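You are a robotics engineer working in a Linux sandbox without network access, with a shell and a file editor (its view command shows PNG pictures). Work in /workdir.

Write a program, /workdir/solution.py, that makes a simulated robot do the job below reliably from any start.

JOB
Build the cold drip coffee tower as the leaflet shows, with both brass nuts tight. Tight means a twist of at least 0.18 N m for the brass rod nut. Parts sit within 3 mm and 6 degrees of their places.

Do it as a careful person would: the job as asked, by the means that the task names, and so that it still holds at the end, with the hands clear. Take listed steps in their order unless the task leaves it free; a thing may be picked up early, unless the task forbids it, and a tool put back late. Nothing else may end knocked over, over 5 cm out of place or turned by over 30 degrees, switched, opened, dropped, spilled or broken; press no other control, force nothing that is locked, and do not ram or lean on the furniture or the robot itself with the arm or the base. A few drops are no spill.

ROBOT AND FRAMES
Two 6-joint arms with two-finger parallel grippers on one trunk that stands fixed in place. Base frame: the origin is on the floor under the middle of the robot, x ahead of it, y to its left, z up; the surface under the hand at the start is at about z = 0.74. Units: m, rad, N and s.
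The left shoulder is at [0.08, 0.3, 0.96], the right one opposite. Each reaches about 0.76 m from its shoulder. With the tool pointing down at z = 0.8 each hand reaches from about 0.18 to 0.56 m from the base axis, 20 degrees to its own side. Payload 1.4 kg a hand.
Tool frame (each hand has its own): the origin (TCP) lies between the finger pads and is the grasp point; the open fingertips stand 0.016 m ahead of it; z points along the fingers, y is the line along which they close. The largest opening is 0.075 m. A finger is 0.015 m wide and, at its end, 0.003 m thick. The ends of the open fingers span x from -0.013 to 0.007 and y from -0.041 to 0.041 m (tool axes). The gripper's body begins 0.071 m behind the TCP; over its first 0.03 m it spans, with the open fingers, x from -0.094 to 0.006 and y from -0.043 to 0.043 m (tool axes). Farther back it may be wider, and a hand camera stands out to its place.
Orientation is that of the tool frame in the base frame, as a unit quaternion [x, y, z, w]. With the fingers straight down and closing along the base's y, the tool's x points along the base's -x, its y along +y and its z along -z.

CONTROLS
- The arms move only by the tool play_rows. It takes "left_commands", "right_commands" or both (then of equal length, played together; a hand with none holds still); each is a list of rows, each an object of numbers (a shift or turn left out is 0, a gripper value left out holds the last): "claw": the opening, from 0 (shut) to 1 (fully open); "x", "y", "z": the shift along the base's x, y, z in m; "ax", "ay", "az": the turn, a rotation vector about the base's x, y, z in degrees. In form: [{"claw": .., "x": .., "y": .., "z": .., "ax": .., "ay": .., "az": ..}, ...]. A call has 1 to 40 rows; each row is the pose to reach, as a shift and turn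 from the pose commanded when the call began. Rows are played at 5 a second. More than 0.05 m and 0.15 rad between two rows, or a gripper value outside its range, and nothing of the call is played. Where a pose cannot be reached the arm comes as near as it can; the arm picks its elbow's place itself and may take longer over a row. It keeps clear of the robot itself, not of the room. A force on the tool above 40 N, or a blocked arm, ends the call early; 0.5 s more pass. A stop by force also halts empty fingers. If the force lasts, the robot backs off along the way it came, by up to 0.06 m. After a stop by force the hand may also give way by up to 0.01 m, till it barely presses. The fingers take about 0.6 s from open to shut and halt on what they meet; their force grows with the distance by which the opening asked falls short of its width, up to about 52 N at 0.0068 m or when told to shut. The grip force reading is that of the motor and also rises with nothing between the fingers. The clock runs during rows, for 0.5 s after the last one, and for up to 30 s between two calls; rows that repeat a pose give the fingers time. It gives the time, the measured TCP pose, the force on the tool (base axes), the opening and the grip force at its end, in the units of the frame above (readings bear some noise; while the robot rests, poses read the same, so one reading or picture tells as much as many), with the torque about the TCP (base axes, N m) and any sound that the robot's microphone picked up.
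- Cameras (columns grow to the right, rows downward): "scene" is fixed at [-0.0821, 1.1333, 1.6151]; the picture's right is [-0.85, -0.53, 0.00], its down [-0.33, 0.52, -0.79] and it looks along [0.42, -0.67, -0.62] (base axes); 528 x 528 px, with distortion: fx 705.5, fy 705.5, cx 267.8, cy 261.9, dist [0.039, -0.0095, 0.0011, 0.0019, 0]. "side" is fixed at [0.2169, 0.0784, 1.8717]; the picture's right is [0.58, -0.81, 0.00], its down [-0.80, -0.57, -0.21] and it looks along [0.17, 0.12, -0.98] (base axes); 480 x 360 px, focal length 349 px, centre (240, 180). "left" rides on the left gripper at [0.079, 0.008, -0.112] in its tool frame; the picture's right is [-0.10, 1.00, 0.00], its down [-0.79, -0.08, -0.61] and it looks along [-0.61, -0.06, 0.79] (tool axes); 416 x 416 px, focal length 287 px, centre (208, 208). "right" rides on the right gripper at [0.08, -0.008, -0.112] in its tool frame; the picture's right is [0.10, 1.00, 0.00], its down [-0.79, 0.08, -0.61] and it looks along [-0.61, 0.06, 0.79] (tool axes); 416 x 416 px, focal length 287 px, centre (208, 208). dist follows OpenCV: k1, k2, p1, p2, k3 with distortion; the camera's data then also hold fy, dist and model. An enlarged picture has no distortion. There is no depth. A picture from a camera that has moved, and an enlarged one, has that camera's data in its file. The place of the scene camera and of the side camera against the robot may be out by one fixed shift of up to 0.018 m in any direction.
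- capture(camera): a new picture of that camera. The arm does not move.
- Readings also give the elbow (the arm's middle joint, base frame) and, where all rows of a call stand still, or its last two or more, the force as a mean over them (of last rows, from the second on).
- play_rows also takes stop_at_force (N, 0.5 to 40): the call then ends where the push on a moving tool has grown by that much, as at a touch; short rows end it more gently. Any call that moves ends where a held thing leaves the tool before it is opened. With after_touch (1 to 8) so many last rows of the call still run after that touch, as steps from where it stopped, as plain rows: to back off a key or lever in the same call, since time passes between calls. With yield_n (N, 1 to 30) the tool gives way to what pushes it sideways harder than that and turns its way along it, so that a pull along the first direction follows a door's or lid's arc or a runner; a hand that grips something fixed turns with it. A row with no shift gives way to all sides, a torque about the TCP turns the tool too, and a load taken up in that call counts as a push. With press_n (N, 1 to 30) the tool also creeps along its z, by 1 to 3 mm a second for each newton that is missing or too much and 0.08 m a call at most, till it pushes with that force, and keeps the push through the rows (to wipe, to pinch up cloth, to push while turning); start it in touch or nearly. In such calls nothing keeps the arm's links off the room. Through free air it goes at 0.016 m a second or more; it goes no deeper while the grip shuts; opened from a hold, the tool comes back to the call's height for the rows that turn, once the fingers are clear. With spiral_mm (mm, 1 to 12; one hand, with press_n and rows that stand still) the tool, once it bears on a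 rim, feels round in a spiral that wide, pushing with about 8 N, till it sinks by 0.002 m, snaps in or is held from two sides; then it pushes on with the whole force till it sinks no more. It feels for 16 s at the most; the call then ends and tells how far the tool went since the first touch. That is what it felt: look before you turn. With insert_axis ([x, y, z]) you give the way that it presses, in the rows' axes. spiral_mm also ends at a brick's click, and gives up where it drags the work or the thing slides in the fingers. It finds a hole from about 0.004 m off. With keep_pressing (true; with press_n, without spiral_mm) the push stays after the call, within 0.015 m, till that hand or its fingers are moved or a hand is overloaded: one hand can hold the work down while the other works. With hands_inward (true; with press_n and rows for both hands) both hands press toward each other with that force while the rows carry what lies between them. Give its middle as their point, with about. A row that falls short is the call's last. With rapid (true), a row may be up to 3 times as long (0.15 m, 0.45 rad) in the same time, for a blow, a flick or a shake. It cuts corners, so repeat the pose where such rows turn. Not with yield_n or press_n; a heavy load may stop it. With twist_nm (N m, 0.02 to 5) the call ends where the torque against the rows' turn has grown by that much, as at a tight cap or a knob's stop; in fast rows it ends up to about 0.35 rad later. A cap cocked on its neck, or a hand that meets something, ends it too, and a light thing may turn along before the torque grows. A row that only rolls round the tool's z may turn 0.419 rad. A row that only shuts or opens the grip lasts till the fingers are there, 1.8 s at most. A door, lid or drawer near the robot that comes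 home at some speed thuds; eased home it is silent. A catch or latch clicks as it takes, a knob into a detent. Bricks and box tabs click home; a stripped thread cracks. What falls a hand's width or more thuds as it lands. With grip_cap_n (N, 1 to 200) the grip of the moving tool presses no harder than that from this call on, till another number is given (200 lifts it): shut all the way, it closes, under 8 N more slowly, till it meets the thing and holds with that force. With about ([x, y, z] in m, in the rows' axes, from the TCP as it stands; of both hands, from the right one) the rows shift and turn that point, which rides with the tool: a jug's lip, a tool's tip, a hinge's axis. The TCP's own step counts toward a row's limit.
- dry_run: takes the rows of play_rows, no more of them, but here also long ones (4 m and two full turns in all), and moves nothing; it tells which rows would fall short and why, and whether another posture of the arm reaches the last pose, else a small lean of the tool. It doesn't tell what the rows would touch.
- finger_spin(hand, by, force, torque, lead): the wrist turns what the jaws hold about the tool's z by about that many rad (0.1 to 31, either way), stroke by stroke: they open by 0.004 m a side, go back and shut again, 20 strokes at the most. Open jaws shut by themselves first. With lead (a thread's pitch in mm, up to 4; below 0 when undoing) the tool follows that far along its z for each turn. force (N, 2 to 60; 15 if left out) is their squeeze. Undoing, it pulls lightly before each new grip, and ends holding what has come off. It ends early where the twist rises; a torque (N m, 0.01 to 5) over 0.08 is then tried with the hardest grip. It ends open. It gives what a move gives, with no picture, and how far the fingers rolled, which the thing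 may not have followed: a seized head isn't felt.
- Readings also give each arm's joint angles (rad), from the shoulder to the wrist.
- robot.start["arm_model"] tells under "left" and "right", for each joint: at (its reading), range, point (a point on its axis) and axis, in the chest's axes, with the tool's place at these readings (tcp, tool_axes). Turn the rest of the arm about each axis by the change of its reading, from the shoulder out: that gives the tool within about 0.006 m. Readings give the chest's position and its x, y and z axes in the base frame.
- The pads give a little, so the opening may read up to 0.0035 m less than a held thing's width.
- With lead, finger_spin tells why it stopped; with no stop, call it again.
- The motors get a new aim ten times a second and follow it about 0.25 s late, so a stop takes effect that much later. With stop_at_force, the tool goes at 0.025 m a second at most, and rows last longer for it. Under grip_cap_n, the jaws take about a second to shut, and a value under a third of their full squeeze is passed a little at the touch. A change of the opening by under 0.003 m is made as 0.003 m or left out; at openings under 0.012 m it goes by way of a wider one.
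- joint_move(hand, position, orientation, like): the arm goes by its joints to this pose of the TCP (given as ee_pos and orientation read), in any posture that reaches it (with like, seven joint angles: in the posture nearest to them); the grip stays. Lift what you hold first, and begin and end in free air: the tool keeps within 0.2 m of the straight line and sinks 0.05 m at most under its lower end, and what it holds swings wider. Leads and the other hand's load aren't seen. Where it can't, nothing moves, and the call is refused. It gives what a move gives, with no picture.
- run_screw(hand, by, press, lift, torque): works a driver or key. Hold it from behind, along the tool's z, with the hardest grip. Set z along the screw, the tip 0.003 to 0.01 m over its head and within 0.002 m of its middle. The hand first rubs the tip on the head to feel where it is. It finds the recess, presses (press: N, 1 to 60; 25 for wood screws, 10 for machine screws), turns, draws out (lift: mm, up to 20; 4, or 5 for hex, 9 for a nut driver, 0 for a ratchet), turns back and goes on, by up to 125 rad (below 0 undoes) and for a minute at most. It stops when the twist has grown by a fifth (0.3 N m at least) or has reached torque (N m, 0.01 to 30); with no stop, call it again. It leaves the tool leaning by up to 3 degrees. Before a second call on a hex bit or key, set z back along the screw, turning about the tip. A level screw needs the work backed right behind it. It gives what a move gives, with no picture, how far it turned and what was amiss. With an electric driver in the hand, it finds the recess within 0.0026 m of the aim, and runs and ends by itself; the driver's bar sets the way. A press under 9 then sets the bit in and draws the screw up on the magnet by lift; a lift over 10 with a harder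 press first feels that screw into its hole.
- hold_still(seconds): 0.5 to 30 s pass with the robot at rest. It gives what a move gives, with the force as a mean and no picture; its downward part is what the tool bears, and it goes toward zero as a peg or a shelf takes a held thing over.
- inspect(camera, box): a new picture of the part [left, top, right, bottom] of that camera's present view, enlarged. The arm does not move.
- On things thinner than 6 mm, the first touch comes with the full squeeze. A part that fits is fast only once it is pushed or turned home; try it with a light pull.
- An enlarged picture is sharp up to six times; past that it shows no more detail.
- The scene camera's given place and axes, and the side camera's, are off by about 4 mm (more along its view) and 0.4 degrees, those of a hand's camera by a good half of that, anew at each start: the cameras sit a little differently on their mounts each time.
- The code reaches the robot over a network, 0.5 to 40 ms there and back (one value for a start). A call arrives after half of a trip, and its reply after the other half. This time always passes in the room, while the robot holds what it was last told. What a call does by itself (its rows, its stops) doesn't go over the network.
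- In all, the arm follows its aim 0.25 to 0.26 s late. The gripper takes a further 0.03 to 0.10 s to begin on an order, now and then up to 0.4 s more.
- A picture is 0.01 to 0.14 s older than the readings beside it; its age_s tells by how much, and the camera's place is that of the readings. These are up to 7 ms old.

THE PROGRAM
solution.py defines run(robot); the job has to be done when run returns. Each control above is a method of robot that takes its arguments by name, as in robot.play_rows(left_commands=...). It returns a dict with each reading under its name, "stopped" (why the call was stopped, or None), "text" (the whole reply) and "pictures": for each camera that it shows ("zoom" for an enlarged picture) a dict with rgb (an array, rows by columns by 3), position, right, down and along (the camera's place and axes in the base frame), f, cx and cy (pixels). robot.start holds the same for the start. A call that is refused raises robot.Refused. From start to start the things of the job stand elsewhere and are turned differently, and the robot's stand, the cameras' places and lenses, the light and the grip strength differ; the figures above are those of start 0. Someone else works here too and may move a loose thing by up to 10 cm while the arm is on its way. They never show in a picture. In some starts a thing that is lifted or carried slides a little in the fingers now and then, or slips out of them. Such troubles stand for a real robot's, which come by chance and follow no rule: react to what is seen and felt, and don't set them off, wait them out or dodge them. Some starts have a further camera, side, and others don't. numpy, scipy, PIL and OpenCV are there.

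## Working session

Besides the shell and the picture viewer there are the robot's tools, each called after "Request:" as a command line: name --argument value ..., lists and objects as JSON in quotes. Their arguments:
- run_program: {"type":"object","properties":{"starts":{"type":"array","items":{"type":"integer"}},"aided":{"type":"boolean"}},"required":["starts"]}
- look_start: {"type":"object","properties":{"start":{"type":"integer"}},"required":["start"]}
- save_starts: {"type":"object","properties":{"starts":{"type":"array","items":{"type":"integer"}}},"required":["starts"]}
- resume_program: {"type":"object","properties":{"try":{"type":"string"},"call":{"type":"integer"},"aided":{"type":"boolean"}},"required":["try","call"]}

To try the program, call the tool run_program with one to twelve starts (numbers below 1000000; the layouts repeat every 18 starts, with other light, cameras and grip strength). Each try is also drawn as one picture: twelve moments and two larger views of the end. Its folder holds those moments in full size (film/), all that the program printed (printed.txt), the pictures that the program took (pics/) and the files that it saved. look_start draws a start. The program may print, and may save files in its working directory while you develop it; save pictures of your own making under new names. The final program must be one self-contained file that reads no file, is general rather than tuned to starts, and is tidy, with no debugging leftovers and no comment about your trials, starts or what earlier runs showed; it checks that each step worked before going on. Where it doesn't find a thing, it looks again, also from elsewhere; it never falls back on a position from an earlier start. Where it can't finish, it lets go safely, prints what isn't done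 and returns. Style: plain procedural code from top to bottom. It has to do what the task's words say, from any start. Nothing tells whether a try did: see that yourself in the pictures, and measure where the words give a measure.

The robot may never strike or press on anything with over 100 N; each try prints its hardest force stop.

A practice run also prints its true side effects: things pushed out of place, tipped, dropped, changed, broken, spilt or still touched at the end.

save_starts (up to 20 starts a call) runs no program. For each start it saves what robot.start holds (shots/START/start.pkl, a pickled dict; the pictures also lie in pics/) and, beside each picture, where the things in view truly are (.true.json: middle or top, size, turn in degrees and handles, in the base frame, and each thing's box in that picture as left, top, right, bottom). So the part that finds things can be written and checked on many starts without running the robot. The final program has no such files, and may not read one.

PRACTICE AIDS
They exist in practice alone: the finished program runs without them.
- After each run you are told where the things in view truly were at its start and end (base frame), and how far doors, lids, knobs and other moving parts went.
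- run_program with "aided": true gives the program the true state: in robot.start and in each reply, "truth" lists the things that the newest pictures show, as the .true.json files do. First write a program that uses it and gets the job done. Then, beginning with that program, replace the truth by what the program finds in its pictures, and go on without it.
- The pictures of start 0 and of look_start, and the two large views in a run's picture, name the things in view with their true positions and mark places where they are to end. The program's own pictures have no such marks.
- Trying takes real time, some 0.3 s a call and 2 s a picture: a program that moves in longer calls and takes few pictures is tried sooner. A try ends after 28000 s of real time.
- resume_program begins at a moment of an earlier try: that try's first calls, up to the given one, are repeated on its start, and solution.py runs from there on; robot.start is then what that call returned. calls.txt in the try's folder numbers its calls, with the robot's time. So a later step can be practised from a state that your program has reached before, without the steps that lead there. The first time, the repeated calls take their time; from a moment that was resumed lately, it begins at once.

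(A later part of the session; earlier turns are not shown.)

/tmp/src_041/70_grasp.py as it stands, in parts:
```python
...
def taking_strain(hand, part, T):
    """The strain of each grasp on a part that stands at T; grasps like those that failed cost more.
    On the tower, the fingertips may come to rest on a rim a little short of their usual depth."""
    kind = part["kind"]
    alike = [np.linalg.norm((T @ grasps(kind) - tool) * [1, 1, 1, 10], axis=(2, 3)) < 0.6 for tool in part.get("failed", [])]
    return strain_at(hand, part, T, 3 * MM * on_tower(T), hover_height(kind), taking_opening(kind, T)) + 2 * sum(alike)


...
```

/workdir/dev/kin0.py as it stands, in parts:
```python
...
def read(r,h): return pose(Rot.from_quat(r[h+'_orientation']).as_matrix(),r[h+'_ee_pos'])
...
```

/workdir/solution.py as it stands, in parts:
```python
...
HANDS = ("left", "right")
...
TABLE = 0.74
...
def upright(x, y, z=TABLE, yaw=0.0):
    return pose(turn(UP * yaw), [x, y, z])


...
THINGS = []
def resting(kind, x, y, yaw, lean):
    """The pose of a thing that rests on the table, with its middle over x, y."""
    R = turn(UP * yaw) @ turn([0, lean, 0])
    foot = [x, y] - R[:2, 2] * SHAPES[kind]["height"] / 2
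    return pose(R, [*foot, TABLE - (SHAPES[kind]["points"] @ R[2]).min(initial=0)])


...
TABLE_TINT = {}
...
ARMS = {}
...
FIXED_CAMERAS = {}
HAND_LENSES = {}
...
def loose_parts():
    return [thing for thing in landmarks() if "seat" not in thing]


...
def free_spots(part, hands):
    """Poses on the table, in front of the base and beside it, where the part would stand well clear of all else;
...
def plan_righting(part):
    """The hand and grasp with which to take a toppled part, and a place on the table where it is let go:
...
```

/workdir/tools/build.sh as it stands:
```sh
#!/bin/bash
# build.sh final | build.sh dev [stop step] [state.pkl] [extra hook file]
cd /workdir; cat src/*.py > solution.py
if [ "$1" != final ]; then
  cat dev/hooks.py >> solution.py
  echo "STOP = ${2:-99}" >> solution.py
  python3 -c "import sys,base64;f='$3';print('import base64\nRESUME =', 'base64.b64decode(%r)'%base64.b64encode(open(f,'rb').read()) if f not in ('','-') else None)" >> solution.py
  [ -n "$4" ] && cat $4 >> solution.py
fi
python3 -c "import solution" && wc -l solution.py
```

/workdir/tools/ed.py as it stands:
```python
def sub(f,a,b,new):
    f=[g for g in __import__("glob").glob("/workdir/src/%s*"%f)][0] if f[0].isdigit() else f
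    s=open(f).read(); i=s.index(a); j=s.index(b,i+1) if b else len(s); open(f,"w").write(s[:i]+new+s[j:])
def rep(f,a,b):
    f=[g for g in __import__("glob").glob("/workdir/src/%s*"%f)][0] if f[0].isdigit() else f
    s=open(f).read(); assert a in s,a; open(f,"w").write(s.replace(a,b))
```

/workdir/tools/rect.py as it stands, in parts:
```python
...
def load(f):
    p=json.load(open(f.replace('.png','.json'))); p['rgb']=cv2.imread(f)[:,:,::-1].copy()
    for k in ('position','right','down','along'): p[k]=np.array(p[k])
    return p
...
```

```bash
cd /workdir; tools/build.sh final; cmp solution.py /tmp/solution_043.py && echo "final restored"; for d in runs/043_*; do echo "== $d"; grep -E "WAYUP|BRING|RECENTRE|OFF|TIMEUP|start_thread|STOPPED|SOUND|Trace|Error|ABORT|end real|set_down" $d/log.txt | cut -c1-190; done
```

```text
2466 solution.py
final restored
== runs/043_start318
 605   954 start_thread True
 646  1011 start_thread True
 658  1023  OFF cup 2 [-0.2  1.5] true [0.454, -0.039] [0.454, -0.04] lag [-10, 8]
 658  1023 OFF [-0.2  1.5  0. ] [([0.454, -0.04, 0.764], 0)] [([0.454, -0.039, 0.87], 0)] [([0.454, -0.039, 0.867], 0)] [([0.454, -0.039, 0.899], 0)]
 669  1051  OFF cup 2 [-0.8  0.9] true [0.454, -0.039] [0.454, -0.04] lag [9, 11]
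 669  1051 OFF [-0.8  0.9  0. ] [([0.454, -0.04, 0.764], 0)] [([0.454, -0.039, 0.87], 0)] [([0.454, -0.039, 0.867], 0)] [([0.454, -0.039, 0.899], 0)]
 674  1054  OFF cup 2 [-0.7  0.8] true [0.454, -0.039] [0.454, -0.04] lag [17, 11]
 674  1054 OFF [-0.7  0.8  0. ] [([0.454, -0.04, 0.764], 0)] [([0.454, -0.039, 0.87], 0)] [([0.454, -0.039, 0.867], 0)] [([0.454, -0.039, 0.899], 0)]
 679  1056  OFF cup 2 [-0.8  0.9] true [0.454, -0.039] [0.454, -0.04] lag [23, 11]
 679  1056 OFF [-0.8  0.9  0. ] [([0.454, -0.04, 0.764], 0)] [([0.454, -0.039, 0.87], 0)] [([0.454, -0.039, 0.867], 0)] [([0.454, -0.039, 0.899], 0)]
 684  1058  OFF cup 2 [-0.7  0.8] true [0.454, -0.039] [0.454, -0.04] lag [26, 11]
 684  1058 OFF [-0.7  0.8  0. ] [([0.454, -0.04, 0.764], 0)] [([0.454, -0.039, 0.87], 0)] [([0.454, -0.039, 0.867], 0)] [([0.454, -0.039, 0.899], 0)]
 689  1061  OFF cup 2 [-0.8  0.9] true [0.454, -0.039] [0.454, -0.04] lag [26, 11]
 689  1061 OFF [-0.8  0.9  0. ] [([0.454, -0.04, 0.764], 0)] [([0.454, -0.039, 0.87], 0)] [([0.454, -0.039, 0.867], 0)] [([0.454, -0.039, 0.899], 0)]
 694  1063  OFF cup 2 [-0.6  0.9] true [0.454, -0.039] [0.454, -0.04] lag [22, 11]
 694  1063 OFF [-0.6  0.9  0. ] [([0.454, -0.04, 0.764], 0)] [([0.454, -0.039, 0.87], 0)] [([0.454, -0.039, 0.867], 0)] [([0.454, -0.039, 0.899], 0)]
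 699  1065  OFF cup 2 [-0.8  0.9] true [0.454, -0.039] [0.454, -0.04] lag [25, 11]
 699  1065 OFF [-0.8  0.9  0. ] [([0.454, -0.04, 0.764], 0)] [([0.454, -0.039, 0.87], 0)] [([0.454, -0.039, 0.867], 0)] [([0.454, -0.039, 0.899], 0)]
 704  1068  OFF cup 2 [-0.8  1. ] true [0.454, -0.039] [0.454, -0.04] lag [25, 11]
 704  1068 OFF [-0.8  1.   0. ] [([0.454, -0.04, 0.764], 0)] [([0.454, -0.039, 0.87], 0)] [([0.454, -0.039, 0.867], 0)] [([0.454, -0.039, 0.899], 0)]
 709  1070  OFF cup 2 [-0.6  0.9] true [0.454, -0.039] [0.454, -0.04] lag [28, 11]
 709  1070 OFF [-0.6  0.9  0. ] [([0.454, -0.04, 0.764], 0)] [([0.454, -0.039, 0.87], 0)] [([0.454, -0.039, 0.867], 0)] [([0.454, -0.039, 0.899], 0)]
 714  1072  OFF cup 2 [0.9 1.9] true [0.454, -0.039] [0.454, -0.04] lag [26, 11]
 714  1072 OFF [0.9 1.9 0. ] [([0.454, -0.04, 0.764], 0)] [([0.454, -0.039, 0.87], 0)] [([0.454, -0.039, 0.867], 0)] [([0.454, -0.039, 0.899], 0)]
 719  1074  OFF cup 2 [0.1 1.4] true [0.454, -0.039] [0.454, -0.04] lag [25, 11]
 719  1074 OFF [0.1 1.4 0. ] [([0.454, -0.04, 0.764], 0)] [([0.454, -0.039, 0.87], 0)] [([0.454, -0.039, 0.867], 0)] [([0.454, -0.039, 0.899], 0)]
 724  1077  OFF cup 2 [-0.6  1. ] true [0.454, -0.039] [0.454, -0.04] lag [31, 11]
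 724  1077 OFF [-0.6  1.   0. ] [([0.454, -0.04, 0.764], 0)] [([0.454, -0.039, 0.87], 0)] [([0.454, -0.039, 0.867], 0)] [([0.454, -0.039, 0.899], 0)]
 729  1080  OFF cup 2 [0.5 0.8] true [0.454, -0.039] [0.454, -0.04] lag [33, 11]
 729  1080 OFF [0.5 0.8 0. ] [([0.454, -0.04, 0.764], 0)] [([0.454, -0.039, 0.87], 0)] [([0.454, -0.04, 0.867], 0)] [([0.454, -0.04, 0.899], 0)]
 734  1082  OFF cup 2 [1.  0.2] true [0.454, -0.04] [0.454, -0.04] lag [34, 11]
 734  1082 OFF [1.  0.2 0. ] [([0.454, -0.04, 0.764], 0)] [([0.454, -0.04, 0.87], 0)] [([0.454, -0.04, 0.867], 0)] [([0.454, -0.04, 0.899], 0)]
 742  1094  OFF cup 2 [-0.3 -0.4] true [0.454, -0.041] [0.454, -0.04] lag [0, -6]
 742  1094 OFF [-0.3 -0.4  0. ] [([0.454, -0.04, 0.764], 0)] [([0.454, -0.041, 0.87], 0)] [([0.454, -0.04, 0.867], 0)] [([0.454, -0.04, 0.899], 0)]
 742  1094 RECENTRE True
 742  1094 end real 1168 cpu 238 mem 338
== runs/043_start321
 120   245 set_down True
 763  1131 start_thread True
 854  1277 start_thread True
 866  1289  OFF cup 2 [-0.   0.1] true [0.605, 0.01] [0.605, 0.009] lag [-11, 9]
 866  1289 OFF [-0.   0.1  0. ] [([0.605, 0.009, 0.764], 0)] [([0.605, 0.01, 0.87], 0)] [([0.605, 0.011, 0.867], 0)] [([0.605, 0.01, 0.899], 0)]
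 866  1289 RECENTRE True
 866  1289 end real 1215 cpu 198 mem 329
== runs/043_start326
 119   262 WAYUP [0. 0. 1.] -> [ 0.  0. -1.] [([0.65, 0.206, 0.748], 0), ([0.337, -0.038, 0.748], 180)]
 119   262 WAYUP -1.0
 156   316 WAYUP [-0.5  0.9  0. ] -> [-0.5  0.9  0. ] [([0.65, 0.206, 0.748], 0), ([0.407, -0.265, 0.753], 90)]
 156   316 WAYUP spoiled
 156   316 WAYUP 6.123233995736766e-17
 189   365 WAYUP [0. 0. 1.] -> [ 0.  0. -1.] [([0.65, 0.206, 0.748], 0), ([0.505, -0.27, 0.748], 180)]
 189   365 WAYUP -1.0
 226   416 WAYUP [-0.4  0.9  0. ] -> [-0.4  0.9  0. ] [([0.65, 0.206, 0.748], 0), ([0.411, -0.3, 0.753], 90)]
 226   416 WAYUP 6.123233995736766e-17
 256   469 WAYUP [0. 0. 1.] -> [0. 0. 1.] [([0.65, 0.206, 0.748], 0), ([0.372, -0.025, 0.748], 0)]
 256   469 WAYUP 1.0
 290   516 start_thread True
 296   520 BRING True [([0.65, 0.206, 0.748], 0), ([0.505, 0.18, 0.945], 0)]
 334   597 WAYUP [-0.8 -0.6  0. ] -> [0.8 0.6 0. ] [([0.296, -0.044, 0.753], 90), ([0.505, 0.18, 0.945], 0)]
 334   597 WAYUP 6.123233995736766e-17
 346   632 WAYUP [0.9 0.5 0. ] -> [0.9 0.5 0. ] [([0.296, -0.044, 0.753], 90), ([0.505, 0.18, 0.945], 0)]
 346   632 WAYUP 6.123233995736766e-17
 375   686 WAYUP [0. 0. 1.] -> [0. 0. 1.] [([0.335, -0.127, 0.748], 0), ([0.505, 0.18, 0.945], 0)]
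 375   686 WAYUP 1.0
 413   737 start_thread True
 419   742 BRING True [([0.505, 0.04, 0.945], 0), ([0.505, 0.18, 0.945], 0)]
 419   742 end real 624 cpu 150 mem 330
== runs/043_start329
 124   259 WAYUP [ 0.5 -0.9  0. ] -> [ 0.5 -0.9  0. ] [([0.216, 0.521, 0.748], 0), ([0.401, -0.236, 0.753], 90)]
 124   259 WAYUP spoiled
 124   259 WAYUP 6.123233995736766e-17
 196   364 WAYUP [0. 0. 1.] -> [ 0.  0. -1.] [([0.216, 0.521, 0.748], 0), ([0.196, -0.091, 0.75], 179)]
 196   364 WAYUP -1.0
 236   430 WAYUP [-0.1  1.   0. ] -> [-0.1  1.   0. ] [([0.216, 0.521, 0.748], 0), ([0.471, -0.171, 0.753], 90)]
 236   430 WAYUP 6.123233995736766e-17
 279   526 WAYUP [-0.5  0.9  0. ] -> [-0.5  0.9  0. ] [([0.216, 0.521, 0.748], 0), ([0.3, -0.095, 0.753], 90)]
 279   526 WAYUP 6.123233995736762e-17
 334   611 WAYUP [0. 0. 1.] -> [0. 0. 1.] [([0.216, 0.521, 0.748], 0), ([0.195, -0.093, 0.748], 0)]
 334   611 WAYUP 1.0
 451   787 BRING False [([0.216, 0.521, 0.748], 0), ([0.195, -0.093, 0.748], 0)]
 451   787 end real 693 cpu 183 mem 334
== runs/043_start332
 118   250 WAYUP [-0.5  0.9  0. ] -> [-0.5  0.9  0. ] [([0.324, -0.04, 0.753], 90), ([0.296, 0.187, 0.748], 0)]
 118   250 WAYUP spoiled
 118   250 WAYUP 6.123233995736766e-17
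 150   311 WAYUP [0. 0. 1.] -> [ 0.  0. -1.] [([0.251, 0.097, 0.748], 178), ([0.296, 0.187, 0.748], 0)]
 150   311 WAYUP -1.0
 192   383 WAYUP [-0.9  0.4  0. ] -> [-0.9  0.4  0. ] [([0.256, 0.067, 0.753], 90), ([0.296, 0.187, 0.748], 0)]
 192   383 WAYUP 6.123233995736766e-17
 229   446 WAYUP [-0.4  0.9  0. ] -> [-0.4  0.9  0. ] [([0.257, -0.033, 0.753], 90), ([0.296, 0.187, 0.748], 0)]
 229   446 WAYUP 6.123233995736766e-17
 261   508 WAYUP [0. 0. 1.] -> [0. 0. 1.] [([0.324, -0.008, 0.748], 0), ([0.296, 0.187, 0.748], 0)]
 261   508 WAYUP 1.0
 293   552 start_thread True
 299   557 BRING True [([0.455, 0.13, 0.945], 0), ([0.296, 0.187, 0.748], 0)]
 340   628 WAYUP [-0.6  0.8  0. ] -> [-0.6  0.8  0. ] [([0.455, 0.13, 0.945], 0), ([0.322, -0.004, 0.753], 90)]
 340   628 WAYUP 6.123233995736766e-17
 376   689 WAYUP [0. 0. 1.] -> [0. 0. 1.] [([0.455, 0.13, 0.945], 0), ([0.436, 0.481, 0.748], 0)]
 376   689 WAYUP 1.0
 408   732 start_thread True
 414   737 BRING True [([0.455, 0.13, 0.945], 0), ([0.454, -0.01, 0.945], 0)]
 414   737 end real 627 cpu 153 mem 333
```

```bash
cd /workdir; awk '$1>=334' runs/043_start329/log.txt | grep -E "plan |travel|pick|put |look_at|poise False" | cut -c1-130 | head -30; sed -n '/^def plan_move/,/^def plan_righting/p' src/70_grasp.py;  sed -n '/^def free_spots/,/^def /p' src/70_grasp.py; cmp solution.py /tmp/solution_043.py && echo final
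```

```text
 334   611 plan nut [198.8 -93.6 740. ] None 3.0s
 334   611 plan short [360.  378.9 740. ] ('left', 'tilt 18', False) 4.3s
 348   644 pick True
 361   659 put True
 363   659 plan nut [198.8 -93.6 740. ] None 1.5s
 363   659 plan mat [520.3 291.4 740. ] ('left', 'tilt 25', False) 2.8s
 375   682 pick True
 388   700 put True
 390   700 plan nut [198.8 -93.6 740. ] None 2.2s
 390   700 plan beaker [270.4 212.  740. ] ('left', 'tilt 4', False) 3.0s
 402   724 pick True
 418   747 put True
 420   747 plan nut [198.8 -93.6 740. ] None 1.6s
 420   747 plan yoke [354.6 -10.7 740. ] ('right', 'tilt 18', False) 3.2s
 434   774 pick True
 448   787 put True
 451   787 plan nut [198.8 -93.6 740. ] None 2.0s
def plan_move(part, place):
    """The hand and grasp with which to take a part, and where to bring it: to its place if one grasp
    serves both ends, else to a spot on the table where it can be taken anew. None if there is no way."""
    kind = part["kind"]
    taking = {hand: taking_strain(hand, part, part["T"]) for hand in HANDS}
    leaving = {hand: over_stroke(strain_at(hand, part, pose_of(place), place["drop"], place["over"] + 0.02,
                                           narrow_opening(kind)), place["turn"]) for hand in HANDS}
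    takers, leavers = ([hand for hand in HANDS if np.isfinite(costs[hand].min())] for costs in (taking, leaving))
    if not (takers and leavers):
        return None
    cost, index, hand = min(best_grasp(kind, taking[hand], leaving[hand]) + (hand,) for hand in HANDS)
    plans = [(cost, hand, grasps(kind)[index], place)]
    if cost > 2.5 + sum(min(costs[hand].min() for hand in HANDS) for costs in (taking, leaving)):
        for T in free_spots(part, [min(HANDS, key=lambda h: costs[h].min()) for costs in (taking, leaving)])[:20]:
            between = {hand: taking_strain(hand, part, T) for hand in {*takers, *leavers}}
            cost, index, hand = min(best_grasp(kind, taking[hand], between[hand]) + (hand,) for hand in takers)
            cost += min(best_grasp(kind, between[h], leaving[h])[0] for h in leavers)
            if np.isfinite(cost):
                plans.append((cost + 1.5, hand, grasps(kind)[index], table_place(T)))
            if len(plans) == 5:
                break
    cost, *plan = min(plans, key=lambda plan: plan[0])
    return plan if np.isfinite(cost) else None


def slope_cost(tools):
    """Fingers that close on a sloping line would catch under a round part."""
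    return 40 * tools[..., 2, 1] ** 2


def plan_righting(part):
def free_spots(part, hands):
    """Poses on the table, in front of the base and beside it, where the part would stand well clear of all else;
    those that are handiest for the hands come first."""
    base, form = the("base")["T"][:3, 3], SHAPES[part["kind"]]
    spots = np.array([upright(base[0] + x, base[1] + y, TABLE, RANDOM.uniform(0, 2 * np.pi))
                      for x in np.arange(form["radius"] - 0.215, 0.13, 0.035) for y in np.arange(-0.45, 0.46, 0.035)
                      if x < -0.1 or abs(y) > 0.2])
    spots = spots[room_around(apply_each(spots, form["points"][::7]), 0.0, without(surroundings(), part)) > 0.03]
    reaches = np.array([np.linalg.norm((spots - ARMS[hand]["mount"])[:, :2, 3], axis=1) for hand in hands])
    return spots[np.argsort(np.abs(reaches - 0.42).max(0) + RANDOM.uniform(0, 0.1, len(spots)))]


def plan_move(part, place):
final
```

```bash
cd /workdir; cat > /tmp/t2.py <<'E'
import sys,pickle,time; sys.path.insert(0,'/workdir')
from solution import *
a,t,c,f,h,*_=pickle.load(open('runs/043_start329/state00.pkl','rb'))
ARMS.update(a); THINGS[:]=t; TABLE_TINT.update(c); FIXED_CAMERAS.update(f); HAND_LENSES.update(h)
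nut=min((t for t in THINGS if t['kind']=='nut'),key=lambda t:t['T'][1,3])
for y in (-0.094,-0.2,0.0):
    print(y,[[round(float(taking_strain(h,nut,upright(x,y,TABLE)).min()),1) for h in HANDS] for x in (0.199,0.22,0.25,0.3)])
E
timeout 30 python3 /tmp/t2.py; sed -n '/^def taking_strain/,/^def /p' src/70_grasp.py
```

```text
-0.094 [[inf, inf], [2.2, 1.0], [0.5, 0.6], [0.5, 0.5]]
-0.2 [[inf, inf], [1.8, 0.9], [0.5, 0.7], [0.5, 0.6]]
0.0 [[inf, inf], [1.2, 1.9], [0.5, 0.5], [1.6, 2.9]]
def taking_strain(hand, part, T):
    """The strain of each grasp on a part that stands at T; grasps like those that failed cost more.
    On the tower, the fingertips may come to rest on a rim a little short of their usual depth."""
    kind = part["kind"]
    alike = [np.linalg.norm((T @ grasps(kind) - tool) * [1, 1, 1, 10], axis=(2, 3)) < 0.6 for tool in part.get("failed", [])]
    return strain_at(hand, part, T, 3 * MM * on_tower(T), hover_height(kind), taking_opening(kind, T)) + 2 * sum(alike)


def over_stroke(costs, angle):
```

```bash
cd /workdir; python3 - <<'E'
exec(open('tools/ed.py').read())
rep('70','''                      if x < -0.1 or abs(y) > 0.2])
''','''                      if (x < -0.1 or abs(y) > 0.2) and base[0] + x > 0.23])
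''')
rep('70','''where the part would stand well clear of all else;
    those that''','''where the part would stand well clear of the robot
    and all else; those that''')
E
tools/build.sh final; diff solution.py /tmp/solution_043.py; cat >> /tmp/t2.py <<'E'
for p in loose_parts()[::3]:
    s=free_spots(p,['right']); print(p['kind'],len(s),s[:,0,3].min().round(3),end='; ')
nut['T']=resting('nut',0.35,-0.2,1.0,np.pi/2); r=plan_righting(nut); print(r[0],r[2]['T'][:3,3].round(3))
E
timeout 60 python3 /tmp/t2.py | tail -n 1; awk 'length>130' solution.py; grep -n -i -E "truth|pickle|open\(|DEV|hook|import " solution.py; tail -n 5 solution.py
```

```text
2466 solution.py
1732,1733c1732,1733
<     """Poses on the table, in front of the base and beside it, where the part would stand well clear of the robot
<     and all else; those that are handiest for the hands come first."""
---
>     """Poses on the table, in front of the base and beside it, where the part would stand well clear of all else;
>     those that are handiest for the hands come first."""
1737c1737
<                       if (x < -0.1 or abs(y) > 0.2) and base[0] + x > 0.23])
---
>                       if x < -0.1 or abs(y) > 0.2])
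yoke 41 0.272; long 73 0.235; mat 45 0.251; flask 45 0.25; nut 67 0.235; sieve 66 0.238; right [ 0.515 -0.232  0.74 ]
2:import cv2
3:import numpy as np
4:from scipy.spatial.transform import Rotation
                print("Not quite in its place:", kind)
    for hand in HANDS:
        if holding(hand) and not set_down(robot, hand):
            print("No safe spot to let go of the", ARMS[hand]["held"]["kind"])
        park(robot, hand)
```

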